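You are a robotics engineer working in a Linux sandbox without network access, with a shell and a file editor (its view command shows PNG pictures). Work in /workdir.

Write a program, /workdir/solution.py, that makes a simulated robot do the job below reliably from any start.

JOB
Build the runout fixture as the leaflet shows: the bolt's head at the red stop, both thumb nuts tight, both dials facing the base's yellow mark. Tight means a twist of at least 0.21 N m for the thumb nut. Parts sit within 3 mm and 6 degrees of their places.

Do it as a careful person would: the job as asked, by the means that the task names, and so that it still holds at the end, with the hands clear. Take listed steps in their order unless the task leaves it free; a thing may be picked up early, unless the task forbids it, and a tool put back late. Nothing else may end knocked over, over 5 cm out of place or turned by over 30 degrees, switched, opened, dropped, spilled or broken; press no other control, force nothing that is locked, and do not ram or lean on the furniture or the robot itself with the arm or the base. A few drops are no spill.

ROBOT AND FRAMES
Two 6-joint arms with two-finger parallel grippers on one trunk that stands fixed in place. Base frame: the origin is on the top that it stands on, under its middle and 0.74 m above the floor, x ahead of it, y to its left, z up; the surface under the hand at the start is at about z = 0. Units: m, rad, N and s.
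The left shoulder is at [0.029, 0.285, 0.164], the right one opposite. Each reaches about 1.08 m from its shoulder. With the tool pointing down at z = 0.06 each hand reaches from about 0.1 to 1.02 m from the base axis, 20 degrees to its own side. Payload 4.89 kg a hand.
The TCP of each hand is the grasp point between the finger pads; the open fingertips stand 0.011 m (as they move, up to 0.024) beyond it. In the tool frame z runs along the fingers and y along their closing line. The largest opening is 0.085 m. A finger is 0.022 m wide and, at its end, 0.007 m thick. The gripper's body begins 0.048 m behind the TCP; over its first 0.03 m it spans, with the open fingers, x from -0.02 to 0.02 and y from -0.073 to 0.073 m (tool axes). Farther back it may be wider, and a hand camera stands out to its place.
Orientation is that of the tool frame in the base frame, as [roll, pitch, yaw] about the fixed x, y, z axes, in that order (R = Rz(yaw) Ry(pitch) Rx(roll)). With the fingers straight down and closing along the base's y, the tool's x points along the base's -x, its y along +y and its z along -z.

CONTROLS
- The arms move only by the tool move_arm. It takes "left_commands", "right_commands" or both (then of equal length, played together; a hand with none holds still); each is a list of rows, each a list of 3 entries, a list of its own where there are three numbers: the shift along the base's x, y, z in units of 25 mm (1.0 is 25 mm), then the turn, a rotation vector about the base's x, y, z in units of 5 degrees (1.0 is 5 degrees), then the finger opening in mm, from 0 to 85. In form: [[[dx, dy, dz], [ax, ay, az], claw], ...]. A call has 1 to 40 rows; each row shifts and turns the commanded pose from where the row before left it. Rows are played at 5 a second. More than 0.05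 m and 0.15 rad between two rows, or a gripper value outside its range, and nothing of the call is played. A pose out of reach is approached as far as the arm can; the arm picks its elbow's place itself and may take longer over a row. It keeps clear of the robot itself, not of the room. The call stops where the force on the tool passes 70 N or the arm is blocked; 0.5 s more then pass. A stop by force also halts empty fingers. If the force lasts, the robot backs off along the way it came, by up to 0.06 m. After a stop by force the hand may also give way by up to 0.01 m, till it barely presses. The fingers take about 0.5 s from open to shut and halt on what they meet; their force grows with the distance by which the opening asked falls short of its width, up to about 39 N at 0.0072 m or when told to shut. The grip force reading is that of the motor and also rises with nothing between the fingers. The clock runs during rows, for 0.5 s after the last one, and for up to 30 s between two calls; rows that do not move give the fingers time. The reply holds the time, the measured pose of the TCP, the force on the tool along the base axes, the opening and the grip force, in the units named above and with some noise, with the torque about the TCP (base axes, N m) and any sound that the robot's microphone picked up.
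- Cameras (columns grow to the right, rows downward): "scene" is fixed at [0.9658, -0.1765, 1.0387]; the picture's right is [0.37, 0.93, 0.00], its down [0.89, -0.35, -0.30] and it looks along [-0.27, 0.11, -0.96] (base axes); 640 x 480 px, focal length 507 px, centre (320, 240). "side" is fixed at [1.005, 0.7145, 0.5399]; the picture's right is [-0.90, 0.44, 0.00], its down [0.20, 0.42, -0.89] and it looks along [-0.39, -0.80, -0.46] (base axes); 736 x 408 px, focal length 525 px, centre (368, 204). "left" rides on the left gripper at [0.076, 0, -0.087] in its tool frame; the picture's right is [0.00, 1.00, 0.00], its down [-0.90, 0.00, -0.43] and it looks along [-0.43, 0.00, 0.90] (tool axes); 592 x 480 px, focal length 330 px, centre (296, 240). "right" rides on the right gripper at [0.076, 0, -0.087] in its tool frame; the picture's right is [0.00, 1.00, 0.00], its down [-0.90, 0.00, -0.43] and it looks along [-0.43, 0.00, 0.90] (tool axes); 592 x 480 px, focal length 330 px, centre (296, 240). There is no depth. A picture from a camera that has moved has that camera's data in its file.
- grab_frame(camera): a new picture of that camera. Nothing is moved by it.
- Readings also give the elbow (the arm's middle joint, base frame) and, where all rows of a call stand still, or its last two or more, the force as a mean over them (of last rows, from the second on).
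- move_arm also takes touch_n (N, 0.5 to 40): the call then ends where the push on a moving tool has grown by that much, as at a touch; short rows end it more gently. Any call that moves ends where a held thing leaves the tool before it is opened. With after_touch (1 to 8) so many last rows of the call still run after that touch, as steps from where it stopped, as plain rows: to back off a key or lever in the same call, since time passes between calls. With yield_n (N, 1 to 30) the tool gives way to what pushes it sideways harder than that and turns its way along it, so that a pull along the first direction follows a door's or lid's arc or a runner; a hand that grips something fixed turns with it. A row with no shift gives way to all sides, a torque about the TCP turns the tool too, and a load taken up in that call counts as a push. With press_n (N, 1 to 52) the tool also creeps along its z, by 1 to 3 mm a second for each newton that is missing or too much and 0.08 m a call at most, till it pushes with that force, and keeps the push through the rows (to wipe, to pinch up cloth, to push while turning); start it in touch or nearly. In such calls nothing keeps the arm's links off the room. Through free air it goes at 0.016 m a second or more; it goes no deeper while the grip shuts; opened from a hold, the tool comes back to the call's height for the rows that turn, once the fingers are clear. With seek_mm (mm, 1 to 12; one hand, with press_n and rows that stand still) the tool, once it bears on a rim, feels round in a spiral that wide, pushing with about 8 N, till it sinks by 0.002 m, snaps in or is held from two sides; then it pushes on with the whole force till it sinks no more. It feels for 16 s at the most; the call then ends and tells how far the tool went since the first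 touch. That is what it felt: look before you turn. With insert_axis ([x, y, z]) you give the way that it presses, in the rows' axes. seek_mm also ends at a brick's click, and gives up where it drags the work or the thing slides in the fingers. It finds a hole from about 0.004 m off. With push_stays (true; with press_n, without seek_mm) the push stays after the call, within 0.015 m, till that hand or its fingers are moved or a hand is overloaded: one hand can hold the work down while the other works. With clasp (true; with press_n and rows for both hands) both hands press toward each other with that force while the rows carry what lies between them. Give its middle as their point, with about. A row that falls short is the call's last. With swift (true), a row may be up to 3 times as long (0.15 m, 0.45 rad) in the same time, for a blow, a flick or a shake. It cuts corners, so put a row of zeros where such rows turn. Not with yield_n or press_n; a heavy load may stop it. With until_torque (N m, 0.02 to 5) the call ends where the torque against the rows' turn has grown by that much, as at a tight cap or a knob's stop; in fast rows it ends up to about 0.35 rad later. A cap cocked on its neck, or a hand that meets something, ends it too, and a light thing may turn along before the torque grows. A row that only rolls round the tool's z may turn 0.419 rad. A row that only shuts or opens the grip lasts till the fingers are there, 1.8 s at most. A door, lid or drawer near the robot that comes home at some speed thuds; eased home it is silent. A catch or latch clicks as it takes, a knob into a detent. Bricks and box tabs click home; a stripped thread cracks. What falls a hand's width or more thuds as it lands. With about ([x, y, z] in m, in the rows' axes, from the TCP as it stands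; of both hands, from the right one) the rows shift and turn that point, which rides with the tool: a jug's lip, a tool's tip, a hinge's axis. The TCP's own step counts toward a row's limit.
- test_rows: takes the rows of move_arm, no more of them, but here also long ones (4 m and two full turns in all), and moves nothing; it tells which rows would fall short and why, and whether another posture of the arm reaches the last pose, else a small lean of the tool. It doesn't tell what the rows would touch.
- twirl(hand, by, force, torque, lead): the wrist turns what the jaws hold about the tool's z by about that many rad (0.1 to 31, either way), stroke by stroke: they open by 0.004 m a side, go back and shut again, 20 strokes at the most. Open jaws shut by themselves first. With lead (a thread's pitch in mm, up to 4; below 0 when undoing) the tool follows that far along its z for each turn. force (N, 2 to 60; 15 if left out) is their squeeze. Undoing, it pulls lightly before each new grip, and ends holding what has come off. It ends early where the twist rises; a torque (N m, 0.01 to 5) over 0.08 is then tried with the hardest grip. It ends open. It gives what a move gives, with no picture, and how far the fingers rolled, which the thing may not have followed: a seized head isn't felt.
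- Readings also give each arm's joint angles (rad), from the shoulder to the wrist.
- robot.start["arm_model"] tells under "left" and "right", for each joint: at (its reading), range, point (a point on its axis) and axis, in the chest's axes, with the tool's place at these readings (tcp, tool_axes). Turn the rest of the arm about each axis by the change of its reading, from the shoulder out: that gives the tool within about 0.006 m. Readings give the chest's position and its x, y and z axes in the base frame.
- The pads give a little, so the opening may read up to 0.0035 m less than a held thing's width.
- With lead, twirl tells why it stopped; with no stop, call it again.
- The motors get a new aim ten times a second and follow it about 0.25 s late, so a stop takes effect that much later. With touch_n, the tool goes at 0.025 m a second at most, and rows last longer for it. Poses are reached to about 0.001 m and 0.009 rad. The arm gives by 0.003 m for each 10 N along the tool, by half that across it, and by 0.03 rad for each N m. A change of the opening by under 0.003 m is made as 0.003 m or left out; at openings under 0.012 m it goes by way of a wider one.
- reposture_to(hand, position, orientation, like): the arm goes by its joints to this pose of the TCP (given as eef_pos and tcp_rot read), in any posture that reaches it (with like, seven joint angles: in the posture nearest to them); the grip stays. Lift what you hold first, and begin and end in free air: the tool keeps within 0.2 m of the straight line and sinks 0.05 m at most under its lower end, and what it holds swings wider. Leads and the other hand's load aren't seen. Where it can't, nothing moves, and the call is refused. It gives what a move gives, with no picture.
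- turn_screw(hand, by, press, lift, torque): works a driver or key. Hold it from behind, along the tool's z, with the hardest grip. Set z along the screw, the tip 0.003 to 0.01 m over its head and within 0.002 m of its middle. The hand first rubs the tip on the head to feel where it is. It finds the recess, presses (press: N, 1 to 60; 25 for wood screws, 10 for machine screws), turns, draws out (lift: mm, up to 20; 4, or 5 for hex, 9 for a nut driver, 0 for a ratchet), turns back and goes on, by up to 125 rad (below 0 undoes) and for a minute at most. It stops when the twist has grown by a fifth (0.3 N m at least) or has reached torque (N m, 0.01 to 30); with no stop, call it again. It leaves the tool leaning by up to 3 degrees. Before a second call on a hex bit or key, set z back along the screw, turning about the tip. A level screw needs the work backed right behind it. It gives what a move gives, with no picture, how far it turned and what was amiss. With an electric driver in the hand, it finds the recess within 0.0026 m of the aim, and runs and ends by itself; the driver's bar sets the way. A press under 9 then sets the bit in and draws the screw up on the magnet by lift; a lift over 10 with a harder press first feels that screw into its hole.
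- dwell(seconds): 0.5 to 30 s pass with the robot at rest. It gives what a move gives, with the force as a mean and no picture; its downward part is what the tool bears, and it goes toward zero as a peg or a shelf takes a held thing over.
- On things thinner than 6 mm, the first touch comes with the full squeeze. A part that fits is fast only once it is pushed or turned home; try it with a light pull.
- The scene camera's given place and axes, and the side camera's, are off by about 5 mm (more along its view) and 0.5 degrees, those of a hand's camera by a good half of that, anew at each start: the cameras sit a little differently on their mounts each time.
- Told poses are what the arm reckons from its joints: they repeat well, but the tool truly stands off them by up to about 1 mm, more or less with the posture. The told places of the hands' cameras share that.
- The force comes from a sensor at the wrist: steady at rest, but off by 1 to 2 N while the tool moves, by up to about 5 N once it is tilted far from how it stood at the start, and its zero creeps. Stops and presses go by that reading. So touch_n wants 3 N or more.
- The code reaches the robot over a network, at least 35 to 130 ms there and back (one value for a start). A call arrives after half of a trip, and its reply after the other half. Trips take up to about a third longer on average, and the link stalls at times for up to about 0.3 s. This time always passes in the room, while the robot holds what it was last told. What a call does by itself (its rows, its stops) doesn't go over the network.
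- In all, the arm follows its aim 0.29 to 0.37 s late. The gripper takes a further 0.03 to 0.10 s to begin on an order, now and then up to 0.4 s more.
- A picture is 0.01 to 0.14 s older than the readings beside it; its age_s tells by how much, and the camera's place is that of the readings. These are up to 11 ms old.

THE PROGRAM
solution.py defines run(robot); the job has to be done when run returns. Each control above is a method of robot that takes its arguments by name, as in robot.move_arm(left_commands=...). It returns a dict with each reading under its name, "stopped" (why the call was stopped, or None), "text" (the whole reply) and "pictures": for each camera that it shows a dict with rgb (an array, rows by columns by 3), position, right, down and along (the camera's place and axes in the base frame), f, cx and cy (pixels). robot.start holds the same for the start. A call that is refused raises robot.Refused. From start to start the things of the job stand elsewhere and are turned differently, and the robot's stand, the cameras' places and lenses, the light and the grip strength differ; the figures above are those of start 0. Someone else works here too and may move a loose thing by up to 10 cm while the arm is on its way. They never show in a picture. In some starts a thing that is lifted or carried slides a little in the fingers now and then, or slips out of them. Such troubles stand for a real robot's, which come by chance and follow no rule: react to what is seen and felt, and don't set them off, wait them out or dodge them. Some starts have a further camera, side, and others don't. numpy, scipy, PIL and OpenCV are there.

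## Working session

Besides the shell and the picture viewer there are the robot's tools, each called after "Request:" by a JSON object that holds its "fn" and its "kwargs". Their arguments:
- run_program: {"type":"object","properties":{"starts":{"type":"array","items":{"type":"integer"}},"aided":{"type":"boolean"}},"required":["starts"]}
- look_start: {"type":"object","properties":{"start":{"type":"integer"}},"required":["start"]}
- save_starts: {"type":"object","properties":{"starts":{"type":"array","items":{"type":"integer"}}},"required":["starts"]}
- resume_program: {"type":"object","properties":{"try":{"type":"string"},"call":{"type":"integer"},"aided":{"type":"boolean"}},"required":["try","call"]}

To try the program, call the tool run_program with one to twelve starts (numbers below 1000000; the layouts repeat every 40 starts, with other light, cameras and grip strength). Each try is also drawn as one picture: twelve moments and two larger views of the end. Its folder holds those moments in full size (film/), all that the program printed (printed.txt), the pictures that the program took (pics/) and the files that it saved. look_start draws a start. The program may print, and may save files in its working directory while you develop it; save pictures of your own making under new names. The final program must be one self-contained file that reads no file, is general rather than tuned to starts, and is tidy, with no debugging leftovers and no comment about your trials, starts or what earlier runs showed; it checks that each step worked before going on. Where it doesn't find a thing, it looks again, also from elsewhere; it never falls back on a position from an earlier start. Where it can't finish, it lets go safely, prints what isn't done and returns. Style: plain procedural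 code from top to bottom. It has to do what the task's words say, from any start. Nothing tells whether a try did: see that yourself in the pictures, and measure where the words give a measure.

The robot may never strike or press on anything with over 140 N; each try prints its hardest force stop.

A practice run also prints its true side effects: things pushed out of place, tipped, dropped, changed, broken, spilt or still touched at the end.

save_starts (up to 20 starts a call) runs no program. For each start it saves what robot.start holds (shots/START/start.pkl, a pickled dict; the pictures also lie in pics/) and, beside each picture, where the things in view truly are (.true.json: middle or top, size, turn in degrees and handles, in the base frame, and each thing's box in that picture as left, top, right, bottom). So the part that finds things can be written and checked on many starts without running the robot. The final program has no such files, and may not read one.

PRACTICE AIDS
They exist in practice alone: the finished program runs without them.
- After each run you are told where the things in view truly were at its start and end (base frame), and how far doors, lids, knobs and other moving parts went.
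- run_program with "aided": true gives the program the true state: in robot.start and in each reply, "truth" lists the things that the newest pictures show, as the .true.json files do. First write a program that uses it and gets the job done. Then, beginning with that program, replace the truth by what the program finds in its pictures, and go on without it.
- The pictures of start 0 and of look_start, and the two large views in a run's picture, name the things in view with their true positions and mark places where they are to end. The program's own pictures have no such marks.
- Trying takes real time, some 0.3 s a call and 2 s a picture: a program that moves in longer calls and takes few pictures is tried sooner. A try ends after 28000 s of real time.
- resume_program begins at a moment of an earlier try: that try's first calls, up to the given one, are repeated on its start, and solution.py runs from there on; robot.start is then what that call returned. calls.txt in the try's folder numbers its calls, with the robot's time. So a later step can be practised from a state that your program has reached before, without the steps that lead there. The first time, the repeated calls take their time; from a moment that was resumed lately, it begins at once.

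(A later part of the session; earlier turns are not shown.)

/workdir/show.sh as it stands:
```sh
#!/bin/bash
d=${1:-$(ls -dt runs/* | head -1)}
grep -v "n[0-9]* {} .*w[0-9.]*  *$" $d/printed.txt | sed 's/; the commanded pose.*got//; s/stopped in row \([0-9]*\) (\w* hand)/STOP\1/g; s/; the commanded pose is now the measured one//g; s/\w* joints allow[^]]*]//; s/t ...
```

Request:
{"fn": "run_program", "kwargs": {"starts": [0,4], "aided": true}}

```text
start 0: the program ran to its end; ended at 849 s after 570 calls; force stops 0; side effects: none; picture: runs/018_start0/film.png
truly, at the start (base frame, m): dowel pin middle [0.707, -0.22, 0.017], turned 122.0 degrees; dowel pin middle [0.456, -0.431, 0.006], turned 180.0 degrees; dowel pin middle [0.53, -0.245, 0.027], turned 90.0 degrees; dowel pin middle [0.556, -0.326, 0.027], turned -42.0 degrees; riser block middle [0.703, -0.33, 0.013], turned 123.0 degrees; vee block middle [0.726, -0.436, 0.015], turned -174.0 degrees; riser block middle [0.505, -0.32, 0.016], turned 10.0 degrees; vee block middle [0.342, -0.312, 0.014], turned -170.0 degrees; end stop middle [0.44, -0.312, 0.042], turned 90.0 degrees; long test bolt middle [0.65, -0.05, 0.026], turned 180.0 degrees; gauge bridge middle [0.58, -0.05, 0.024], turned 90.0 degrees; square column middle [0.645, 0.147, 0.065], turned 90.0 degrees; thick washer middle [0.645, 0.215, 0.02], turned 90.0 degrees; square column middle [0.575, 0.147, 0.065], turned 90.0 degrees; thick washer middle [0.575, 0.215, 0.02], turned 90.0 degrees; dial gauge middle [0.693, 0.142, 0.019], turned -59.0 degrees
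truly, at the end (base frame, m): dowel pin middle [0.455, 0.012, 0.035], turned 123.0 degrees; dowel pin middle [0.495, 0.012, 0.035], turned -126.0 degrees; dowel pin middle [0.455, -0.112, 0.035], turned 84.0 degrees; dowel pin middle [0.495, -0.112, 0.035], turned -48.0 degrees; riser block middle [0.475, 0.012, 0.036], turned 90.0 degrees; vee block middle [0.475, 0.012, 0.056], turned 90.0 degrees; riser block middle [0.475, -0.112, 0.036], turned 90.0 degrees; vee block middle [0.475, -0.112, 0.056], turned 90.0 degrees; end stop middle [0.475, -0.153, 0.05], turned 56.0 degrees; long test bolt middle [0.475, -0.061, 0.067], turned 180.0 degrees; gauge bridge middle [0.58, -0.05, 0.024], turned 90.0 degrees; square column middle [0.645, 0.147, 0.065], turned 90.0 degrees; thick washer middle [0.645, 0.215, 0.02], turned 90.0 degrees; square column middle [0.575, 0.147, 0.065], turned 90.0 degrees; thick washer middle [0.575, 0.215, 0.02], turned 90.0 degrees; dial gauge middle [0.461, 0.174, 0.065], turned -14.0 degrees
 0.7] r[-0.   0.4  0. ] s0.64
  #534 t802 r n10 {'touch_n': 4} at[ 0.5 -6.2 86.2] err[0.5 0.3 3.6] F[ 0.8 -0.1 -1.8] T[-4.  1.  8.] g39.0 w15.7 stopped in row 10 (right hand): the force on the tool changed by as much as was asked; the commanded pose now lies on the row's line, as far along as the tool got 
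  #534 t802 lowered bolt at[ 0.5 -6.2 86.2] d[0.5 0.3 0.6] r[-0.1  0.1 -0. ] s26.40
  #535 t804 r n4 {'touch_n': 4} at[  0.3 -12.3  86.6] err[-0.2 -0.1  0.4] F[-0.3 -0.1 -2.7] T[ 1. -3.  2.] g38.7 w15.7  
  #543 t813 located bolt at[  0.4 -11.9  67.2] d[ 0.2  0.4 -0.7] r[-0.5  4.  -0.1] s0.58
Trying again: the bolt is not in its place.
  #550 t821 located bolt at[  0.4 -12.   67.7] d[ 0.  -0.1  0.5] r[-0.3  0.1 -0.1] s0.55
plan bolt right True 0.1 4.0 0.0 16 32 32
  #552 t823 glance bolt at[  0.2 -11.   66. ] d[-0.2  1.1 -1.7] r[ 1.  -0.   0.2] s0.60
  #553 t825 r n5 {'touch_n': 6} at[  1.4 -12.1  86. ] err[-0.5 -0.3 -0.1] F[ 0.3 -0.4 -0.3] T[5. 4. 2.] g0.1 w31.5  
  #558 t830 slide 0.63 bolt at[-0.4  0.  19. ] d[-0.   0.   0.5] r[-0.   0.1  0. ] s0.63
  #559 t833 r n10 {'touch_n': 4} at[-0.2 -7.4 87.1] err[-0.2 -0.6  4.9] F[ 0.5 -0.5 -2.3] T[6. 5. 1.] g37.9 w15.7 stopped in row 10 (right hand): the force on the tool changed by as much as was asked; the commanded pose now lies on the row's line, as far along as the tool got 
  #559 t833 lowered bolt at[-0.2 -7.4 87.1] d[-0.2 -0.6  1.9] r[ 0.2 -0.1 -0. ] s26.40
  #560 t835 r n4 {'touch_n': 4} at[  0.4 -13.   88. ] err[0.6 0.4 0.9] F[ 0.1  0.3 -2.9] T[2. 1. 2.] g38.4 w15.7  
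  #568 t844 located bolt at[  0.2 -12.1  67.1] d[-0.2  0.5 -2.5] r[-0.6  0.9 -0.1] s0.58
Trying again: the bolt is not in its place.
Stopped: dev: too many setbacks.
TRUE dowel pin [-20.   62.2  35.4] 0 123
TRUE dowel pin [20.  62.1 35.4] 1 -126
TRUE dowel pin [-20.2 -61.8  35.4] 1 84
TRUE dowel pin [ 19.8 -61.9  35.4] 0 -48
TRUE riser block [-0.  62.1 36.4] 0 90
TRUE vee block [-0.  62.1 56.4] 0 90
TRUE riser block [ -0.2 -61.9  36.4] 0 90
TRUE vee block [ -0.2 -61.9  56.4] 0 90
TRUE end stop [  -0.3 -102.9   50.4] 5 56
TRUE long test bolt [ -0.1 -10.9  67.4] 90 180
TRUE gauge bridge [104.9  -0.1  24.4] 0 90
TRUE square column [170.3 196.8  65.4] 0 90
TRUE thick washer [170.4 264.8  20.4] 0 90
TRUE square column [100.3 196.9  65.4] 0 90
TRUE thick washer [100.4 264.9  20.4] 0 90
TRUE dial gauge [-13.7 224.2  65.4] 0 -14
Not fitted: bolt, column, column, bridge, washer, washer, nut, nut, dial, dial.
END call 570 t849 cpu117 setbacks 9

start 4: the program ran to its end; ended at 1452 s after 696 calls; force stops 0; side effects: none; picture: runs/018_start4/film.png
truly, at the start (base frame, m): dowel pin middle [0.543, -0.052, 0.027], turned 126.0 degrees; dowel pin middle [0.726, -0.104, 0.017], turned -86.0 degrees; dowel pin middle [0.545, -0.166, 0.027], turned -45.0 degrees; dowel pin middle [0.542, -0.224, 0.027], turned -151.0 degrees; riser block middle [0.449, -0.3, 0.016], turned 88.0 degrees; vee block middle [0.686, -0.286, 0.024], turned 98.0 degrees; riser block middle [0.489, -0.216, 0.016], turned 151.0 degrees; vee block middle [0.579, -0.341, 0.019], turned 44.0 degrees; end stop middle [0.44, -0.212, 0.042], turned 90.0 degrees; long test bolt middle [0.65, 0.05, 0.026], turned 180.0 degrees; gauge bridge middle [0.58, 0.05, 0.024], turned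 90.0 degrees; square column middle [0.645, 0.247, 0.065], turned 90.0 degrees; thick washer middle [0.645, 0.315, 0.02], turned 90.0 degrees; square column middle [0.575, 0.247, 0.065], turned 90.0 degrees; thick washer middle [0.575, 0.315, 0.02], turned 90.0 degrees; dial gauge middle [0.4, 0.404, 0.02], turned -33.0 degrees
truly, at the end (base frame, m): dowel pin middle [0.455, -0.012, 0.035], turned 119.0 degrees; dowel pin middle [0.455, 0.112, 0.035], turned -93.0 degrees; dowel pin middle [0.495, -0.012, 0.035], turned -43.0 degrees; dowel pin middle [0.495, 0.112, 0.035], turned -158.0 degrees; riser block middle [0.475, 0.112, 0.036], turned 90.0 degrees; vee block middle [0.475, -0.012, 0.056], turned 90.0 degrees; riser block middle [0.476, -0.012, 0.036], turned 90.0 degrees; vee block middle [0.475, 0.112, 0.056], turned 90.0 degrees; end stop middle [0.475, -0.05, 0.05], turned 164.0 degrees; long test bolt middle [0.475, 0.043, 0.067], turned -180.0 degrees; gauge bridge middle [0.475, 0.05, 0.106], turned 90.0 degrees; square column middle [0.475, 0.18, 0.073], turned 88.0 degrees; thick washer middle [0.475, 0.18, 0.114], turned 95.0 degrees; square column middle [0.475, -0.08, 0.073], turned -2.0 degrees; thick washer middle [0.475, -0.08, 0.114], turned 84.0 degrees; dial gauge middle [0.65, -0.032, 0.025], turned 146.0 degrees
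ng again: the dial is not where it was.
CHECKPOINT call 590 done 17 t1244 cpu148
  #597 t1257 located dial at[-13.9 227.3  76. ] d[ 0.   0.1 -0.3] r[-0.2 -1.7 -1.8] s0.09
Trying again: the dial is not where it was.
CHECKPOINT call 610 done 17 t1276 cpu176
  #616 t1308 located dial at[-12.4 315.5  80.2] d[-2.8  0.4 -1.2] r[-0.5 -2.9 -2. ] s0.51
plan dial left True 0.1 2.0 0.0 54 70 70
  #618 t1311 glance dial at[-12.  315.5  78.8] d[ 0.4  0.1 -1.4] r[0.  0.2 0.4] s0.52
  #619 t1314 l n10 {'touch_n': 6} at[-12.8 316.1  98.3] err[ 0.1  0.5 -0.3] F[ 0.1  0.2 -0.5] T[-6. -1.  0.] g0.0 w70.9  
Trying again: the dial slipped out of the fingers.
  #624 t1320 l n11 {} at[-30.1 342.1 154.1] err[ 45.  -66.6 -28. ] F[ 0.1 -0.4 -1.1] T[6. 0. 1.] g26.9 w0.0 stopped in row 3 (left hand): the held thing left the tool; the commanded pose is now the measured one 
Trying again: the left arm did not get there: stopped in row 3 (left hand): the held thing left the tool; the commanded pose is now the measured one.
CHECKPOINT call 675 done 17 t1384 cpu201
  #682 t1420 located dial at[156.1 -32.3  24.5] d[ 0.6 -1.4 -2.5] r[ 6.3 -7.6 -0.5] s0.38
plan dial right True 2.8 36.0 47.0 54 70 70
  #684 t1425 glance dial at[155.5 -32.8  20.9] d[-0.6 -0.5 -3.6] r[ 0.3  0.4 -0.1] s0.36
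  #685 t1428 r n7 {'touch_n': 6} at[160.1 -35.1  40.5] err[ 0.4 -0.4  0.2] F[-1.2 -2.2 -2.4] T[ 38.  -5. -21.] g0.0 w69.9  
Trying again: the right arm did not get there: None.
Stopped: dev: too many setbacks.
  #692 t1443 r n6 {'touch_n': 4} at[108.8  12.9  85.4] err[-0.6  0.1 15.6] F[2.1 0.3 2.8] T[ 13.  42. -14.] g35.6 w53.6 stopped in row 4 (right hand): the force on the tool changed by as much as was asked; the commanded pose now lies on the row's line, as far along as the tool got 
TRUE dowel pin [-20.5 -62.1  35.1] 0 119
TRUE dowel pin [-20.4  61.9  35.1] 1 -93
TRUE dowel pin [ 19.5 -62.2  35.1] 0 -43
TRUE dowel pin [19.6 61.8 35.1] 0 -158
TRUE riser block [-0.4 61.8 36.1] 0 90
TRUE vee block [ -0.5 -62.2  56.1] 0 90
TRUE riser block [  0.5 -62.2  36.1] 0 90
TRUE vee block [-0.4 61.8 56.1] 0 90
TRUE end stop [  -0.6 -100.2   50.1] 0 164
TRUE long test bolt [-0.5 -7.2 67.1] 90 -180
TRUE gauge bridge [ -0.5  -0.2 106.1] 0 90
TRUE square column [ -0.3 129.8  73.1] 0 88
TRUE thick washer [ -0.3 129.8 114.1] 0 95
TRUE square column [  -0.6 -130.2   73.1] 0 -2
TRUE thick washer [  -0.6 -130.2  114.1] 0 84
TRUE dial gauge [174.5 -82.3  25.1] 74 146
Not fitted: dial, dial.
END call 696 t1452 cpu208 setbacks 9
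```

```bash
cd /workdir && ./show.sh runs/018_start0 190 | grep -v "touch_n\|press_n" | head -170
```

```text
calibrated right [ 0.5 -0.1 -0. ] [ 1.3 -0.9 -3.4 -1.2 1.8 0.2] 0.7757374794530983
calibrated left [ 0.5 -0.1 -0. ] [ 0.2 1. -0. -1.4 4.1 3.8] 0.7505004911970482
CHECKPOINT call 77 done 0 t100 cpu74
 leaflet [-98. 7.3 0. ] [0. 0. 1.]
 stop [ -35.6 -262.1 42. ] [-0. 0. 1.]
 bridge [105.1 -0.1 24. ] [0. 0. 1.]
 dowel [ 54.9 -195.2 27. ] [-0. -0. 1.]
 washer [ 99.7 265.2 20. ] [-0. 0. 1.]
 washer [169.6 265.1 21.3] [-0.1 0. 1. ]
 column [169.8 197.3 65. ] [0. 0. 1.]
 bolt [175.6 -0.7 26. ] [0. 0. 1.]
 column [ 99.6 197.3 65. ] [ 0. -0. 1.]
 vee [ 250.6 -386.5 15. ] [ 1. -0. -0.]
 vee [-133.4 -262. 14. ] [-0. 0. 1.]
 dowel [ 80.6 -276.1 27. ] [0. 0. 1.]
 dowel [ 231.9 -170.1 17. ] [0. 0. 1.]
 riser [ 29.6 -270. 16. ] [-0. -0. 1.]
 riser [ 227.7 -280.2 13.3] [-0.1 -0.2 1. ]
 nut [ 42.4 400.2 8. ] [-0. -0. 1.]
 nut [ 77.7 336.2 18. ] [-0. 0. 1.]
 dial [168. 326. 19.5] [ 1. -0. -0.]
 dowel [ -19.4 -380.7 6. ] [-1. -0. -0.]
 dial [230.7 200.4 16.1] [ 1. -0.1 -0.3]
 #83 t137 located column at[170.8 199.3 62.4] d[ 1.1 2. -2.6] r[ 0.2 0.1 -3.3] s0.51
 #83 t137 located dial at[230.7 200.8 14.1] d[ 0.1 0.5 -2. ] r[ 0.7 -0.1 2.5] s0.42
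plan dial left True 3.7 45.0 60.0 54 70 70
 #85 t143 glance dial at[230.4 200.6 13. ] d[-0.3 -0.2 -1.1] r[ 1. 0.4 -0.7] s0.48
 #91 t158 slide 0.53 dial at[-6.5 -0. 18.1] d[-0.1 0. 0.3] r[-0. -0.2 0. ] s0.54
 #92 t160 lowered dial at[-19.2 209.1 103.4] d[ 0.6 2.1 18.5] r[0. 0.1 0.2] s36.00
 #93 t163 pressed dial at[-19.3 208.2 86.7] d[0.5 1.2 1.8] r[ 0.3 -0. 0.1] s0.00
CHECKPOINT call 95 done 0 t167 cpu79
 #101 t178 located washer at[169.5 265.7 20. ] d[-0.2 0.6 -1.3] r[-2.7 5.1 7.5] s0.58
 #101 t178 located dial at[167.4 326.5 19.5] d[-0.6 0.4 0. ] r[0. 0. 0.5] s0.47
plan dial left True 2.9 38.0 54.0 54 70 70
 #103 t183 glance dial at[168.3 326. 19.4] d[ 1. -0.5 -0.1] r[ 0.2 -0.1 -0.3] s0.47
 #109 t195 slide 0.54 dial at[ 5.6 -0. 15.9] d[-0.1 0. 0.1] r[0. 0. 0.] s0.54
 #110 t199 lowered dial at[ -0.5 312.9 86.6] d[-1.3 0.7 0.1] r[ 0. -0.2 -0.1] s36.00
CHECKPOINT call 112 done 0 t202 cpu82
 #119 t214 located riser at[ 29.9 -269.9 16. ] d[0.3 0.1 0. ] r[-0. 0. 0.1] s0.63
 #119 t214 located dowel at[ 54.6 -195.1 27. ] d[-0.2 0.1 0. ] r[-0. -0. -9.8] s0.55
plan dowel right True 0.1 0.0 0.0 12 28 28
 #121 t216 glance dowel at[ 54.6 -195.3 27.9] d[-0. -0.2 0.9] r[ 0.3 -1. -1. ] s0.56
 #127 t224 slide 0.53 dowel at[-3.6 0. 27.2] d[-2.9 0. 2.9] r[ 0. -2.7 0. ] s0.57
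 #128 t226 lowered dowel at[-21. -62. 67.8] d[-0.4 -0. 8.5] r[ 0.1 -0.4 0.2] s12.00
 #129 t229 pressed dowel at[-20.6 -61.7 65.2] d[0. 0.3 5.9] r[-0. -0.1 0.2] s0.00
 #134 t237 pushed dowel at[-19.7 -61.8 79.5] d[0.3 0.2 3.3] r[-0.1 0.3 -0. ] s24.00
 #135 t239 pushed dowel at[-19.8 -62. 76.1] d[ 0.2 -0. -0.1] r[-0.2 0.3 -0. ] s36.00
 #137 t241 glance dowel at[-19.8 -61.1 35.3] d[0.2 0.9 0.4] r[-2.1 -1.2 -1. ] s0.56
CHECKPOINT call 137 done 1 t241 cpu83
 #143 t248 located riser at[ 30. -270.1 14.2] d[ 0.1 -0.2 -1.8] r[-1.7 0.9 -0.6] s0.67
 #143 t248 located dowel at[ 80.5 -276.2 27. ] d[-0. -0.1 0. ] r[-0. 0. -2.3] s0.54
plan dowel right True 0.1 0.0 0.0 12 28 28
 #145 t250 glance dowel at[ 80.5 -276. 26.9] d[-0.1 0.3 -0.1] r[ 0.1 0.4 -0.1] s0.55
 #151 t259 slide 0.48 dowel at[-1. 0. 27.3] d[-1.1 0. 1.6] r[0. 0.4 0. ] s0.49
 #152 t260 lowered dowel at[ 20.5 -62.1 69.3] d[ 0.3 -0.1 8.7] r[ 0.1 -0. -0. ] s12.00
 #153 t263 pressed dowel at[ 20.6 -62. 66.7] d[0.4 0. 6.1] r[ 0.1 -0.3 0. ] s0.00
 #158 t272 pushed dowel at[ 20.4 -61.4 80.6] d[0.4 0.6 4.4] r[ 0.1 -0.2 0.1] s24.00
 #159 t274 pushed dowel at[ 19.6 -61.3 76.2] d[-0.4 0.7 0. ] r[ 0.2 -0.6 -0. ] s36.00
 #161 t275 glance dowel at[ 21. -62.4 36.3] d[ 1. -0.4 1.3] r[-0.4 -4.6 0.5] s0.54
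CHECKPOINT call 161 done 2 t275 cpu85
 #167 t283 located dowel at[ 231.6 -170.5 17. ] d[-0.3 -0.3 -0. ] r[-0. 0. 0.8] s0.56
plan dowel right True 0.1 0.0 0.0 12 28 28
 #169 t285 glance dowel at[ 231. -170.3 18. ] d[-0.7 0.2 1. ] r[ 0.1 0.2 -0.5] s0.52
 #175 t294 slide 0.51 dowel at[-0.3 0. 25.7] d[-0.8 0. 0.8] r[ 0. -0.7 0. ] s0.53
 #176 t296 lowered dowel at[-19.3 62.4 69.5] d[0.2 0.5 9.6] r[ 0.2 0.1 -0.1] s12.00
 #177 t298 pressed dowel at[-19.5 62.3 65.1] d[0. 0.4 5.2] r[ 0.3 -0.2 -0.1] s0.00
 #182 t307 pushed dowel at[-19.9 61.6 79.3] d[ 0.1 -0.4 3.1] r[ 0.2 -0.3 0. ] s24.00
 #183 t309 pushed dowel at[-20. 61.6 76. ] d[-0. -0.4 -0.2] r[ 0. -0.2 0. ] s36.00
 #185 t311 glance dowel at[-18.8 62.5 36.3] d[1.2 0.5 1.5] r[-1.4 -4.7 0.1] s0.54
CHECKPOINT call 185 done 3 t311 cpu86
 #191 t322 located dowel at[ -19.6 -380.6 6. ] d[-0.2 0. -0.1] r[-0. 0. -0.1] s0.45
plan dowel right False 5.8 37.0 53.0 12 28 28
 #193 t327 glance dowel at[ -19.7 -381.5 6.8] d[-0.1 -0.9 0.9] r[0.2 0.4 0.2] s0.56
 #199 t338 slide 0.50 dowel at[ 2.3 0. 26.8] d[ 0.2 0. -0.1] r[0. 0.3 0. ] s0.50
 #200 t340 lowered dowel at[ 123.4 -296.3 42.4] d[-0.5 -1. 0.7] r[ 0.2 -0. 0. ] s-0.00
CHECKPOINT call 202 done 3 t343 cpu89
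 #208 t352 located dowel at[ 123. -318.4 27. ] d[-0.4 0.6 -0.6] r[-0.2 0. 1.9] s0.56
plan dowel right True 0.1 0.0 0.0 12 28 28
 #210 t354 glance dowel at[ 123.2 -319. 28.1] d[ 0.1 -0.7 1.1] r[ 0. -0. -1.8] s0.59
 #216 t363 slide 0.60 dowel at[-0.1 0. 25.7] d[-0.7 0. 0.9] r[0. 0.4 0. ] s0.61
 #217 t365 lowered dowel at[20.6 63.1 69.7] d[ 0.3 0.6 10. ] r[-0.2 0. -0.1] s12.00
 #218 t367 pressed dowel at[20.3 63. 64.9] d[0. 0.5 5.2] r[-0. -0.2 -0.1] s0.00
 #223 t376 pushed dowel at[20.9 62.1 78.9] d[0.9 0.1 2.7] r[-0.2 0.2 0.1] s24.00
 #224 t379 pushed dowel at[20.6 61.7 76.1] d[ 0.6 -0.3 -0.1] r[0.2 0.2 0.1] s36.00
 #226 t380 glance dowel at[19.8 62.9 35.7] d[-0.2 0.9 0.8] r[ 0.9 -2.4 0.1] s0.58
CHECKPOINT call 226 done 4 t380 cpu90
 #232 t388 located stop at[ -35.2 -261.7 42. ] d[0.4 0.5 0. ] r[-0. -0. -1.4] s0.61
 #232 t388 located riser at[ 29.9 -269.9 16. ] d[-0.1 0.2 1.8] r[ 1.7 -0.9 0.6] s0.66
plan riser right True 0.5 0.0 0.0 64 80 78
 #234 t390 glance riser at[ 30.3 -269.8 15.3] d[ 0.4 0.1 -0.7] r[ 0.1 0.5 -0. ] s0.68
 #240 t401 slide 0.17 riser at[ 0.5 0. 18.2] d[0.2 0. 3.6] r[0. 1.4 0. ] s0.65
 #242 t403 slide 0.67 riser at[ 0.4 0. 18.4] d[-0.1 0. 0.2] r[ 0. -0.1 0. ] s0.67
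 #243 t405 lowered riser at[ -0. -61.9 74.8] d[-0. 0.1 20.6] r[-0.1 0.1 -0.1] s22.00
 #244 t408 pressed riser at[ 0.1 -61.3 54.3] d[0.1 0.7 0.1] r[-0.1 0.1 -0.2] s0.00
 #247 t412 glance riser at[ -0.3 -61.3 35.3] d[-0.3 0.1 -0.8] r[-1.5 0.6 0.8] s0.60
CHECKPOINT call 247 done 5 t412 cpu92
 #253 t420 located riser at[ 227.7 -280.5 13. ] d[ 0. -0.3 -0.3] r[-0.1 0.6 -0.1] s0.63
plan riser right True 0.5 13.0 0.0 30 46 46
 #255 t423 glance riser at[ 228.2 -279.8 10.9] d[ 0.4 0.7 -2.1] r[ 0.5 -1.3 -0.3] s0.64
 #261 t432 slide 0.65 riser at[ 0.6 0. 20.7] d[ 0.4 0. -0.6] r[0. 0.1 0. ] s0.65
 #262 t434 lowered riser at[ 0.4 62.4 77.1] d[ 0.2 0.4 19.8] r[ 0.1 -0.2 -0. ] s22.00
 #263 t436 pressed riser at[ 0.3 62.6 56.9] d[ 0.1 0.6 -0.4] r[-0.2 -0.1 0.1] s0.00
 #266 t440 glance riser at[ 2.2 62.4 32.3] d[ 2.1 -0.2 -3.3] r[ 0.6 -2.2 -0.3] s0.62
CHECKPOINT call 266 done 6 t440 cpu93
 #272 t453 located vee at[-133.6 -261.8 14. ] d[-0.2 0.2 0. ] r[ 0. 0. -0.4] s0.56
plan vee right True 0.8 0.0 0.0 30 46 46
 #274 t456 glance vee at[-133.7 -261. 13.9] d[-0.1 0.7 -0.1] r[0.6 0.1 0.2] s0.64
 #280 t467 slide 0.34 vee at[ 0.4 0. 15.1] d[-0.1 0. 1.9] r[0. 0. 0.] s0.60
 #282 t469 slide 0.59 vee at[ 0.4 0. 15.1] d[ 0. 0. -0.] r[-0. 0. 0.] s0.59
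 #283 t471 lowered vee at[ 0.3 -61.7 78.9] d[-0.2 0.3 7.8] r[ 0.1 -0.1 -0.1] s10.00
 #284 t474 pressed vee at[ 0.5 -61.6 70.8] d[ 0. 0.4 -0.3] r[-0. 0.1 -0.1] s0.00
 #287 t478 glance vee at[ 1.2 -61.8 55.2] d[ 1.2 -0.2 -0.6] r[ 0.2 -1.5 0.1] s0.71
CHECKPOINT call 287 done 7 t478 cpu95
 #293 t486 located vee at[ 250.1 -386.5 15. ] d[-0.5 -0. -0. ] r[-0. -0. -0.] s0.65
plan vee right False 5.5 45.0 45.0 64 80 80
 #295 t491 glance vee at[ 250.2 -386.5 14.9] d[ 0.1 -0. -0.1] r[-0.7 -0.7 0.3] s0.61
 #301 t502 slide 0.44 vee at[-0.6 0. 16.1] d[-2.8 0. 4.1] r[ 0. -1.4 0. ] s0.48
 #302 t504 lowered vee at[ 68.4 -322.2 35.2] d[-0.5 -0.7 1.3] r[-0.2 0.1 -0.2] s-0.00
CHECKPOINT call 304 done 7 t507 cpu97
 #310 t517 located vee at[ 74.1 -319. 24. ] d[-0.2 -0.2 -1.2] r[ 0.2 -0.1 -0. ] s0.62
plan vee right True 0.2 0.0 0.0 30 46 46
 #312 t520 glance vee at[ 73.6 -318.2 23.3] d[-0.6 0.8 -0.7] r[ 0.6 0.2 -0. ] s0.60
 #318 t530 slide 0.65 vee at[-0.5 0. 13.9] d[-0.1 0. 0.2] r[ 0. -0. 0.] s0.66
 #319 t532 lowered vee at[ 0.4 62.3 69.6] d[ 0. 0.3 -0.1] r[-0.1 -0.1 0.1] s10.00
 #322 t536 glance vee at[-1. 62.3 54.9] d[-1. -0. -1.] r[0.2 0.9 0.3] s0.63
CHECKPOINT call 322 done 8 t536 cpu99
 #328 t543 located stop at[ -35.7 -261.7 42. ] d[-0.5 -0.1 0. ] r[0. 0. 7.8] s0.59
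plan stop right True 0.2 0.0 0.0 14 30 30
 #330 t545 glance stop at[ -35.6 -261.9 40.2] d[ 0.1 -0.1 -1.8] r[-1.8 -1.7 0.1] s0.60
 #336 t554 slide 0.47 stop at[ 0.4 0. 34.2] d[ 0.8 0. -1.9] r[ 0. -1.1 0. ] s0.48
 #337 t557 lowered stop at[ -0.1 -100.6 86.2] d[-0.2 -0.3 0.1] r[0.1 0.1 0. ] s12.00
 #342 t565 pushed stop at[ 1.4 -99.5 106.2] d[1.4 0.5 0. ] r[-0.1 0.1 0. ] s24.00
 #344 t566 glance stop at[ 0.6 -99.8 50.5] d[0.6 0.2 0.5] r[ 0.7 1.3 -0.1] s0.59
CHECKPOINT call 344 done 9 t566 cpu100
 #350 t574 located bridge at[105.2 -0.4 24. ] d[ 0. -0.3 0. ] r[-0. 0. -0.1] s0.70
 #350 t574 located bolt at[175.6 -1.1 26. ] d[ 0. -0.4 0. ] r[ 0. 0. -0.1] s0.55
plan bolt right True 0.1 0.0 0.0 16 32 32
 #352 t576 glance bolt at[175.4 -0.1 24.2] d[-0.1 1. -1.8] r[-0. 3. -0.] s0.58
 #358 t584 slide 0.63 bolt at[-0.2 0. 19.1] d[-0.1 0. 0.7] r[-0. -0.2 0. ] s0.63
 #359 t587 lowered bolt at[ 0.1 -6.5 85.8] d[0.1 0.2 0.6] r[-0.1 0.2 0.1] s26.40
 #368 t598 located bolt at[ 0.3 -12.8 67.8] d[ 0.1 -0.5 0.1] r[-0.6 3.6 -0.1] s0.57
Trying again: the bolt is not in its place.
 #375 t606 located bolt at[ 0.3 -12.4 67. ] d[-0.1 0.4 -0.8] r[0.2 0.2 0. ] s0.59
plan bolt right True 0.1 4.0 0.0 16 32 32
 #377 t608 glance bolt at[ 0.1 -11.3 65.7] d[-0.2 1.1 -1.3] r[0.4 0. 0.1] s0.61
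 #383 t615 slide 0.66 bolt at[ 0.2 0. 18.5] d[0. 0. 0.3] r[0. 0.1 0. ] s0.66
 #384 t618 lowered bolt at[ 0.1 -6.3 85.4] d[0.1 0. 0.5] r[-0.3 0.1 -0.1] s26.40
 #393 t629 located bolt at[ 0.4 -11.7 67. ] d[ 0.1 0.2 -0.4] r[-0.4 1.1 0.2] s0.60
Trying again: the bolt is not in its place.
 #400 t636 located bolt at[ 0.1 -12.1 67.9] d[-0.3 -0.4 0.9] r[-0.4 0.5 -0.1] s0.56
plan bolt right True 0.1 2.0 0.0 16 32 32
 #402 t638 glance bolt at[ 0.3 -11. 65.8] d[ 0.1 1.1 -2.2] r[ 0.8 -0.3 0.2] s0.58
 #408 t646 slide 0.63 bolt at[ 0. 0. 19.1] d[0. 0. 0.5] r[0. 0.2 0. ] s0.64
 #409 t649 lowered bolt at[ 0.3 -6.1 86.5] d[0.3 0.4 1.1] r[-0.4 0.2 -0.1] s26.40
 #418 t660 located bolt at[ 0.4 -11.6 67.2] d[ 0.4 0.4 -1. ] r[-0.3 2.6 0.2] s0.58
Trying again: the bolt is not in its place.
 #425 t667 located bolt at[ 0.2 -11.4 67.1] d[-0.2 0.1 -0.1] r[-0.2 0.7 -0.1] s0.58
plan bolt right True 0.1 3.0 0.0 16 32 32
 #427 t669 glance bolt at[ 0.1 -10.4 65.1] d[-0.2 1. -2.1] r[ 0.8 -0.4 0.1] s0.60
 #433 t676 slide 0.65 bolt at[ 0.4 0. 18.8] d[0. 0. 0.5] r[-0. 0.2 0. ] s0.65
 #434 t680 lowered bolt at[ 0.1 -6.4 85.6] d[ 0.1 -0.2 0.5] r[ 0. 0.2 -0. ] s26.40
 #443 t690 located bolt at[ 0.4 -12.5 67.7] d[ 0.4 -0.1 0.1] r[-0.7 4.2 -0. ] s0.57
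Trying again: the bolt is not in its place.
 #450 t698 located bolt at[ 0.4 -12.3 67.4] d[ 0.1 0.1 -0.3] r[0.1 0.1 0.1] s0.58
plan bolt right True 0.1 4.0 0.0 16 32 32
 #452 t700 glance bolt at[ 0.4 -11.3 65.5] d[-0. 1. -1.9] r[ 0.5 -0.1 0.1] s0.60
 #458 t707 slide 0.64 bolt at[ 0. 0. 18.9] d[0. 0. 0.5] r[-0. 0.3 0. ] s0.65
 #459 t710 lowered bolt at[ 0.2 -6.8 86.4] d[ 0.2 -0.3 1.2] r[ 0. -0.1 0.1] s26.40
 #468 t721 located bolt at[ 0.4 -12.3 67.2] d[ 0.3 0.1 -0.6] r[-0.4 1.5 -0. ] s0.57
Trying again: the bolt is not in its place.
```

View /workdir/runs/018_start0/film.png

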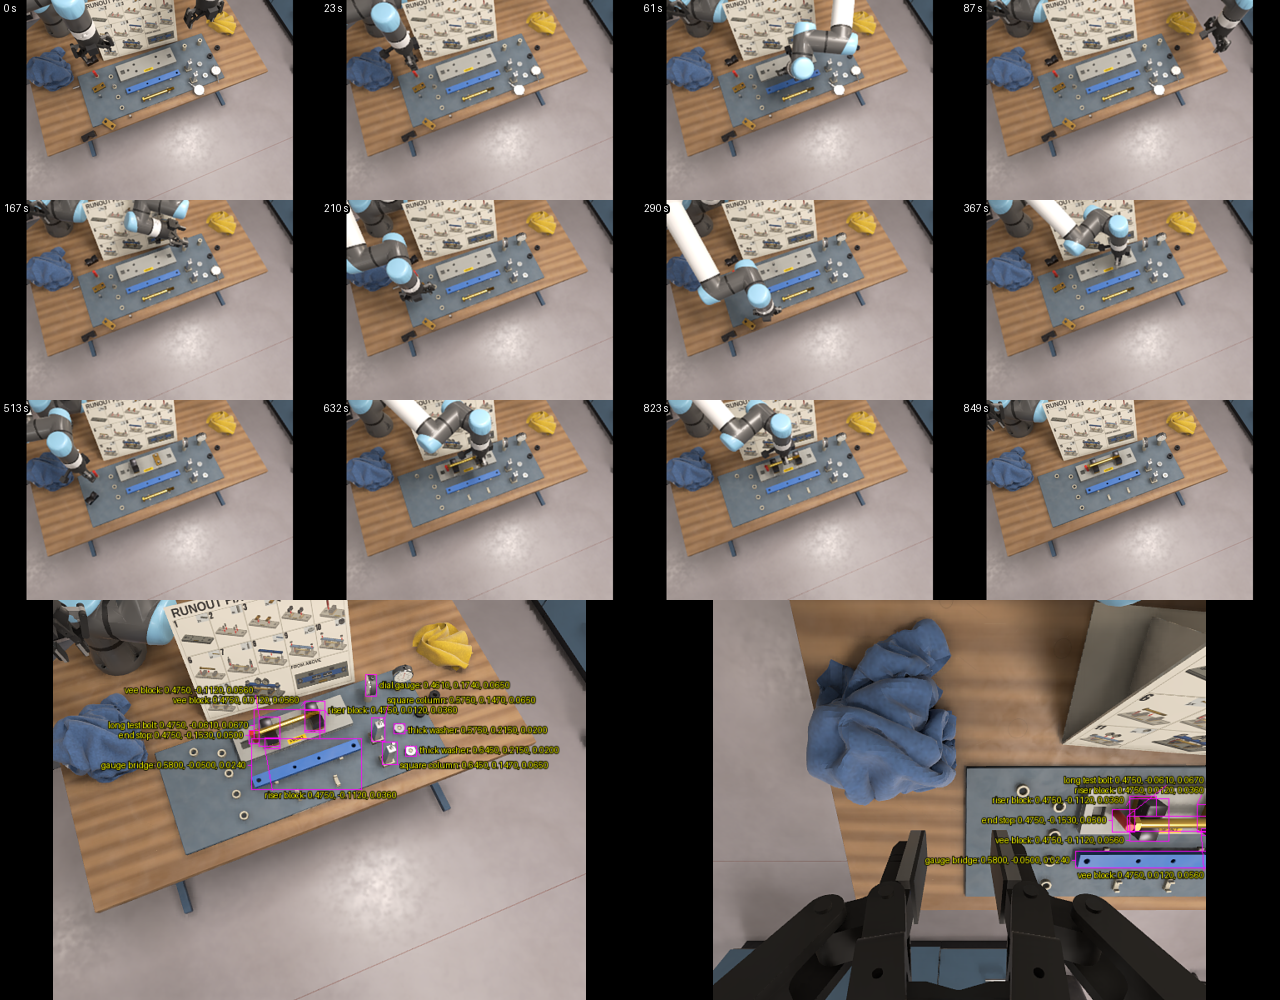

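```bash
cd /workdir && ./show.sh runs/018_start4 190 | grep -v "touch_n\|press_n\|glance\|pushed\|pressed" | cut -c1-150 | head -220
```

```text
calibrated right [ 0.5 0.1 -0. ] [ 3.4 -1.8 -1.1 2.4 3.2 0.8] 0.7021452420375469
calibrated left [ 0.5 0.1 -0. ] [ 0.1 -0.7 -0.2 -2.6 1.7 -1.6] 0.7477437884215875
CHECKPOINT call 77 done 0 t95 cpu61
 leaflet [-99.8 11.5 0. ] [ 0. -0. 1.]
 bridge [104.9 0. 24. ] [-0. 0. 1.]
 washer [101.4 264.6 20. ] [ 0. -0. 1.]
 stop [ -35.3 -262.2 42. ] [0. 0. 1.]
 washer [171.5 264.4 20. ] [-0. -0. 1.]
 column [170.8 196.4 65. ] [ 0. -0. 1.]
 bolt [175.5 -0.7 26. ] [0. 0. 1.]
 column [101. 196.5 65. ] [-0. -0. 1.]
 nut [138.4 312.7 18. ] [-0. -0. 1.]
 dowel [ 66.9 -274. 27. ] [0. 0. 1.]
 riser [ 13.7 -266.1 16. ] [ 0. -0. 1.]
 dowel [ 250.6 -154.3 17. ] [-0. 0. 1.]
 dowel [ 70. -215.9 27. ] [0. 0. 1.]
 vee [ 210.4 -336.7 24. ] [0. 0. 1.]
 dowel [ 68. -102.1 27. ] [ 0. -0. 1.]
 nut [200.5 371. 11.8] [-0.6 0. 0.8]
 riser [ -26.4 -350.3 16. ] [-0. -0. 1.]
 vee [ 104.1 -391.1 17.8] [0.1 0.1 1. ]
 dial [-69. 323.3 31.1] [-0.8 0.4 0.4]
 dial [-64.9 367.4 19.5] [ 1. -0. -0.]
 #83 t131 located dial at[-64.9 366.9 18.2] d[ 0.1 -0.4 -1.3] r[-5.2 2. 15.1] s0.43
 #83 t131 located dial at[-69.2 324.1 30.8] d[-0.2 0.8 -0.3] r[-3.6 -3.4 -0.9] s0.45
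plan dial left True 3.2 40.0 49.0 54 62 70
 #91 t151 slide 0.49 dial at[-0.2 0. 13.2] d[-0.1 0. 0. ] r[-0. -0.4 -0. ] s0.51
 #92 t153 lowered dial at[-21.8 322.7 124.7] d[ 0.3 0.7 34.6] r[-0.1 0.1 0.3] s36.00
 #94 t174 sought dial at[-16.1 322.5 90.2] d[6.1 0.6 0.1] r[ 0.1 1.3 -4.1] s0.00
CHECKPOINT call 96 done 0 t178 cpu71
 #102 t188 located dial at[-65.5 371. 14.8] d[-0.7 4.1 -3.5] r[-8.3 -3.9 -9.4] s0.37
plan dial left False 4.2 14.0 0.0 54 70 70
 #110 t213 slide 0.50 dial at[ 7.3 -0. 11.8] d[ 0.1 0. -0.1] r[-0. 0.2 -0. ] s0.51
 #111 t214 lowered dial at[ 61.3 314.3 31.5] d[-0.2 -0.1 0.1] r[-0. -0.1 -0.1] s-0.00
CHECKPOINT call 113 done 0 t217 cpu82
 #119 t224 located dial at[ 54.3 318.5 16.9] d[-0.8 0.6 -2.7] r[-0.4 -0.3 0.9] s0.44
plan dial left True 3.3 37.0 54.0 54 70 70
 #127 t241 slide 0.32 dial at[-8.9 0. 21. ] d[-2.9 -0. 3.5] r[ 0. -8.1 -0. ] s0.44
 #129 t244 slide 0.44 dial at[-8.9 0. 21.5] d[-0. 0. 0.5] r[ 0. 3.3 -0. ] s0.47
 #130 t246 lowered dial at[-16.8 203.8 108.4] d[ 0.5 -0.1 18.4] r[0.1 0.2 0. ] s36.00
 #132 t253 sought dial at[-17.1 199.3 90.9] d[ 0.2 -4.6 0.9] r[-1.2 1.7 0.1] s0.00
CHECKPOINT call 134 done 0 t256 cpu85
 #141 t270 located dowel at[ 68.2 -102. 27. ] d[ 0.1 0.1 -0. ] r[-0. 0. -8.3] s0.42
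plan dowel right True 0.1 0.0 0.0 12 28 28
 #149 t280 slide 0.48 dowel at[-1. 0. 27.2] d[-1.4 0. 2.1] r[0. 1.1 0. ] s0.51
 #150 t282 lowered dowel at[-19.6 -62.1 67.3] d[-0. -0.1 7.3] r[-0. -0.2 0. ] s12.00
CHECKPOINT call 158 done 1 t294 cpu86
 #164 t300 located dowel at[ 66.7 -273.9 27. ] d[-0.2 0.1 0. ] r[ 0. 0. -2.8] s0.48
 #164 t300 located riser at[ 13.9 -266.1 16. ] d[ 0.3 0. -0. ] r[ 0. 0. -0.1] s0.60
 #164 t300 located dowel at[ 69.7 -216.3 27. ] d[-0.3 -0.4 0. ] r[-0. -0. 2.3] s0.46
plan dowel right True 0.1 0.0 0.0 12 28 28
 #172 t310 slide 0.48 dowel at[-0.6 0. 26. ] d[-0.7 0. 0.3] r[ 0. -1. 0.] s0.49
 #173 t311 lowered dowel at[ 20.6 -61.9 71. ] d[ 0.5 0.1 10.3] r[-0.1 0.2 -0.1] s12.00
CHECKPOINT call 181 done 2 t323 cpu87
 #187 t330 located dowel at[ 250.8 -154.8 17. ] d[ 0.2 -0.5 0. ] r[-0. -0. -1.4] s0.49
plan dowel right True 0.1 0.0 0.0 12 28 28
 #195 t340 slide 0.45 dowel at[-1.6 0. 27.4] d[-1.5 0. 2.1] r[0. 0.4 0. ] s0.49
 #196 t342 lowered dowel at[-19.9 62. 67.6] d[0.1 0. 7.3] r[-0.2 -0.1 0.1] s12.00
CHECKPOINT call 204 done 3 t354 cpu88
 #210 t361 located riser at[ 13.6 -266.5 16. ] d[-0.4 -0.4 0. ] r[ 0. -0. 0.1] s0.65
 #210 t361 located dowel at[ 66.7 -274.5 27. ] d[-0. -0.6 0. ] r[-0. -0. -0.5] s0.46
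plan dowel right True 0.1 0.0 0.0 12 28 28
 #218 t371 slide 0.42 dowel at[-0.4 0. 25.4] d[-0.1 0. 0.4] r[0. 0.2 0. ] s0.45
 #219 t373 lowered dowel at[20.3 62.3 69.5] d[0.6 0.2 9.6] r[-0.2 -0.1 -0.2] s12.00
CHECKPOINT call 227 done 4 t385 cpu89
 #233 t392 located stop at[ -34.9 -262.4 42. ] d[ 0.4 -0.2 0. ] r[-0. 0. -0.9] s0.48
 #233 t392 located riser at[ 13.9 -266.3 16. ] d[ 0.3 0.1 -0. ] r[-0. 0. -0.1] s0.63
plan riser right True 0.5 0.0 0.0 64 80 78
 #241 t405 slide 0.12 riser at[ 0.3 0. 19.1] d[0.2 0. 4.3] r[ 0. -0.4 0. ] s0.59
 #243 t407 slide 0.58 riser at[ 0.2 0. 19.2] d[-0.1 0. 0.1] r[ 0. -0. 0.] s0.59
 #244 t410 lowered riser at[ -0.1 -62.9 55.1] d[-0.1 -0.5 -0. ] r[0.1 0.1 0.1] s22.00
CHECKPOINT call 247 done 5 t413 cpu91
 #253 t422 located riser at[ -26.4 -350.3 15.2] d[ 0. -0. -0.8] r[-1.3 0.2 -0.1] s0.63
plan riser right True 0.3 1.0 0.0 30 46 46
 #261 t434 slide 0.57 riser at[-0.3 0. 21.5] d[-0.3 0. 0.4] r[ 0. -0.6 0. ] s0.59
 #262 t436 lowered riser at[ 0.5 61.3 77.2] d[ 0.5 -0.7 20.1] r[-0.1 0.1 0. ] s22.00
CHECKPOINT call 266 done 6 t442 cpu92
 #272 t450 located vee at[ 210.6 -336.6 24. ] d[0.2 0.1 0. ] r[-0. 0. 0.2] s0.51
plan vee right True 0.1 0.0 0.0 30 46 46
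 #280 t461 slide 0.23 vee at[ 0.3 0. 18.1] d[-0.1 0. 4.4] r[-0. -0.3 0. ] s0.51
 #282 t463 slide 0.54 vee at[ 0.3 -0. 18.2] d[-0. 0. 0.1] r[ 0. -0.1 0. ] s0.54
 #283 t465 lowered vee at[ 1. -62. 81.9] d[0.6 0. 7.8] r[-0.2 0.1 0. ] s10.00
CHECKPOINT call 287 done 7 t471 cpu94
 #293 t479 located vee at[ 104.1 -391.6 18.2] d[-0. -0.5 0.4] r[ 0.4 0.4 -0.3] s0.53
plan vee right True 0.2 9.0 0.0 30 46 46
 #301 t491 slide 0.55 vee at[-0.2 0. 13.8] d[-0.1 0. 0.2] r[-0. -0.2 0. ] s0.56
 #302 t493 lowered vee at[ 0.5 61.7 76.8] d[ 0.6 -0.3 7.2] r[-0.1 0.1 0. ] s10.00
CHECKPOINT call 306 done 8 t498 cpu96
 #312 t506 located stop at[ -35.1 -261.9 42. ] d[-0.1 0.5 0. ] r[-0. -0. -8.] s0.50
plan stop right True 0.3 0.0 0.0 14 30 30
 #320 t518 slide 0.37 stop at[-2.9 0. 38.9] d[-3.3 0. 2.7] r[ 0. -1.6 0. ] s0.37
 #321 t520 lowered stop at[ 0.2 -99.1 97.3] d[ 0. 0.5 11.1] r[ 0.1 -0. -0.3] s12.00
CHECKPOINT call 329 done 9 t532 cpu97
 #335 t539 located bridge at[105.2 -0.5 24. ] d[ 0.3 -0.5 0. ] r[-0. -0. -0.1] s0.63
 #335 t539 located bolt at[175.4 -1.4 26. ] d[-0.1 -0.7 0. ] r[-0. 0. -0.] s0.45
plan bolt right True 0.1 0.0 0.0 16 32 32
 #343 t549 slide 0.37 bolt at[ 0. 0. 21.9] d[0.2 0. 4. ] r[ 0. -0.1 0. ] s0.53
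 #345 t551 slide 0.53 bolt at[ 0. 0. 21.3] d[-0. 0. -0.6] r[ 0. -0.3 -0. ] s0.52
 #346 t554 lowered bolt at[ 0.1 -6.4 86.9] d[ 0.1 0.1 -1.8] r[-0.2 -0. -0.1] s26.40
CHECKPOINT call 350 done 10 t558 cpu99
 #357 t569 located column at[172.2 196.6 65. ] d[1.4 0.2 0. ] r[0. 0. 3.2] s0.45
 #357 t569 located column at[101. 196.7 65. ] d[-0. 0.1 0. ] r[-0. -0. -0.4] s0.53
plan column left True 0.4 0.0 0.0 20 36 36
 #365 t583 slide 0.51 column at[-0.6 0. 27.9] d[-0.7 0. 0.7] r[0. 0.2 0. ] s0.54
 #366 t585 lowered column at[ 0. -130.6 100.4] d[ 0. -0.5 0.2] r[-0.1 -0. -0. ] s12.00
CHECKPOINT call 373 done 11 t596 cpu101
 #379 t604 located column at[170.9 196.2 65. ] d[-1.3 -0.4 0. ] r[-0. -0. -1.2] s0.42
plan column left True 0.2 0.0 0.0 20 36 36
 #387 t615 slide 0.48 column at[ 0.8 0. 27. ] d[ 0.1 0. -0.3] r[ 0. -0.4 0. ] s0.48
 #388 t617 lowered column at[ 0.5 129.7 117.4] d[ 0.5 0.5 17. ] r[-0.1 0. -0.1] s12.00
 #390 t627 sought column at[ 0.4 130.2 100. ] d[ 0.4 1. -0.4] r[-0.8 -0.6 -0.2] s0.00
CHECKPOINT call 397 done 12 t637 cpu102
 #403 t643 located bridge at[105.3 -0.4 24. ] d[0.1 0.1 0. ] r[ 0. -0. 0.1] s0.70
plan bridge left True 0.1 0.0 0.0 30 46 46
 #411 t653 slide 0.58 bridge at[-0.4 0. 17.8] d[-0.1 0. 0.1] r[-0. -0. 0.] s0.59
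 #412 t657 lowered bridge at[ -0.4 0.3 123.5] d[-0.4 -0. -0.2] r[-0. -0. -0.2] s28.00
CHECKPOINT call 415 done 13 t659 cpu104
 #421 t668 located nut at[138.3 312.4 18. ] d[-0.1 -0.3 -0. ] r[ 0. -0. 2.6] s0.53
 #421 t668 located washer at[101.7 264.5 20. ] d[ 0.2 -0.1 0. ] r[ 0. 0. -17.] s0.54
plan washer left True 0.4 0.0 0.0 26 40 42
 #429 t680 slide 0.55 washer at[-0. 0. 16.6] d[-0.4 0. 0.5] r[ 0. -0.4 0. ] s0.56
 #430 t683 lowered washer at[ 0.5 -130.1 136.8] d[0.2 0.1 3.2] r[ 0.1 -0.2 0.1] s12.50
CHECKPOINT call 434 done 14 t688 cpu106
 #440 t697 located nut at[139.6 312.1 21.1] d[ 1.4 -0.3 3.1] r[-24.5 0.2 173.6] s0.51
 #440 t697 located washer at[172. 264.1 20. ] d[ 0.5 -0.4 0. ] r[-0. -0. -9.2] s0.52
plan washer left True 0.4 0.0 0.0 26 40 42
 #448 t708 slide 0.53 washer at[-3. 0. 16.9] d[-0.4 0. 0.5] r[ 0. -0.3 0. ] s0.53
 #449 t710 lowered washer at[ -1.9 131. 136.6] d[ 0.4 -0.3 2.7] r[ 0.2 -0.1 -0.1] s12.50
CHECKPOINT call 453 done 15 t716 cpu107
 #459 t723 located nut at[138.3 312.3 18. ] d[-1.4 0.3 -3.1] r[ 0.6 16. 1.7] s0.50
plan nut left True 0.1 0.0 0.0 28 44 44
 #467 t735 slide 0.55 nut at[-0.5 0. 21.4] d[-0.6 0. 0.8] r[ 0. -0.2 0. ] s0.57
 #468 t737 lowered nut at[ 0.5 -130.2 153.4] d[ 0.4 -0.1 8.7] r[ 0. -0. -0.1] s12.00
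 #469 t802 twirled 18.675 None nut at[ -0.4 -130.4 149.6] d[-0.5 -0.3 4.9] r[ 0.2 -0.1 -169.6] s0.00
 #470 t863 twirled 15.882 None nut at[ -0.3 -130.4 145. ] d[-0.4 -0.3 0.3] r[ 0.4 -0.1 -179.5] s0.00
 #471 t888 twirled 2.478 the twist at the wrist rose to the torque asked for nut at[ 0.1 -130.1 144.3] d[ 0. -0. -0.4] r[ 0.3 0.2 -132.8] s0.00
CHECKPOINT call 474 done 16 t891 cpu109
 #480 t900 located nut at[200.5 370.8 12.5] d[-0. -0.2 0.7] r[ 4.2 -1.2 -2.2] s0.49
plan nut left True 1.0 34.0 0.0 28 42 44
 #488 t912 slide 0.51 nut at[-0.1 0. 20.9] d[-0.1 0. 0.2] r[0. 0.8 0. ] s0.51
 #489 t914 lowered nut at[ -0.1 130.2 154.1] d[-0.1 0.2 9.4] r[-0.3 -0. -0.1] s12.00
 #490 t975 twirled 16.755 None nut at[ 0.3 129.6 148.8] d[ 0.3 -0.4 4.1] r[ 0.3 -0.7 -59.9] s0.00
 #491 t1036 twirled 15.708 None nut at[ -0.4 130. 146.2] d[-0.4 -0. 1.5] r[ 0.2 0.2 -59.9] s0.00
 #492 t1071 twirled 5.533 the twist at the wrist rose to the torque asked for nut at[ 0.6 129.4 144.7] d[ 0.6 -0.6 -0. ] r[ 0.1 0. 32.1] s0.00
CHECKPOINT call 495 done 17 t1074 cpu111
 #501 t1081 located dial at[-15.9 224.3 81.5] d[-0.8 4.1 -0.4] r[ -2.7 -1.9 -179.3] s0.09
Trying again: the dial is not where it was.
CHECKPOINT call 514 done 17 t1101 cpu122
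 #520 t1126 located dial at[-37.4 138.9 39.5] d[-0.9 -0.4 -0. ] r[ 0. 0. -0.3] s0.43
plan dial left False 4.2 0.0 0.0 8 24 24
 #528 t1140 slide 0.08 dial at[-46. 0. 9.3] d[ -2. 0. -10.4] r[ 0. -12. 0.] s0.14
Trying again: the dial lies askew in the fingers.
 #540 t1165 located dial at[ 105.4 -280.3 16.2] d[ 0.5 -2.3 0.3] r[ 0.9 -177. 1.3] s0.21
Trying again: the dial is not where it was.
CHECKPOINT call 553 done 17 t1180 cpu142
 #559 t1194 located dial at[ 107.3 -284.4 19.5] d[-0.1 -0.2 0. ] r[ 0. -0. -0.4] s0.41
plan dial right True 2.8 45.0 47.0 54 70 70
Trying again: the right arm did not get there: None.
 #577 t1225 located dial at[114.2 -0.5 79.6] d[ 0.7 -0.7 3.3] r[-2.6 0.8 1.2] s0.09
Trying again: the dial is not where it was.
CHECKPOINT call 590 done 17 t1244 cpu148
 #597 t1257 located dial at[-13.9 227.3 76. ] d[ 0. 0.1 -0.3] r[-0.2 -1.7 -1.8] s0.09
Trying again: the dial is not where it was.
CHECKPOINT call 610 done 17 t1276 cpu176
 #616 t1308 located dial at[-12.4 315.5 80.2] d[-2.8 0.4 -1.2] r[-0.5 -2.9 -2. ] s0.51
plan dial left True 0.1 2.0 0.0 54 70 70
Trying again: the dial slipped out of the fingers.
 #624 t1320 l n11 {} at[-30.1 342.1 154.1] err[ 45. -66.6 -28. ] F[ 0.1 -0.4 -1.1] T[6. 0. 1.] g26.9 w0.0 STOP3: the held thing left the tool 
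Trying again: the left arm did not get there: STOP3: the held thing left the tool.
CHECKPOINT call 675 done 17 t1384 cpu201
 #682 t1420 located dial at[156.1 -32.3 24.5] d[ 0.6 -1.4 -2.5] r[ 6.3 -7.6 -0.5] s0.38
plan dial right True 2.8 36.0 47.0 54 70 70
Trying again: the right arm did not get there: None.
Stopped: dev: too many setbacks.
TRUE dowel pin [-20.5 -62.1 35.1] 0 119
TRUE dowel pin [-20.4 61.9 35.1] 1 -93
TRUE dowel pin [ 19.5 -62.2 35.1] 0 -43
TRUE dowel pin [19.6 61.8 35.1] 0 -158
TRUE riser block [-0.4 61.8 36.1] 0 90
TRUE vee block [ -0.5 -62.2 56.1] 0 90
TRUE riser block [ 0.5 -62.2 36.1] 0 90
TRUE vee block [-0.4 61.8 56.1] 0 90
TRUE end stop [ -0.6 -100.2 50.1] 0 164
TRUE long test bolt [-0.5 -7.2 67.1] 90 -180
TRUE gauge bridge [ -0.5 -0.2 106.1] 0 90
TRUE square column [ -0.3 129.8 73.1] 0 88
TRUE thick washer [ -0.3 129.8 114.1] 0 95
TRUE square column [ -0.6 -130.2 73.1] 0 -2
TRUE thick washer [ -0.6 -130.2 114.1] 0 84
TRUE dial gauge [174.5 -82.3 25.1] 74 146
Not fitted: dial, dial.
END call 696 t1452 cpu208 setbacks 9
```

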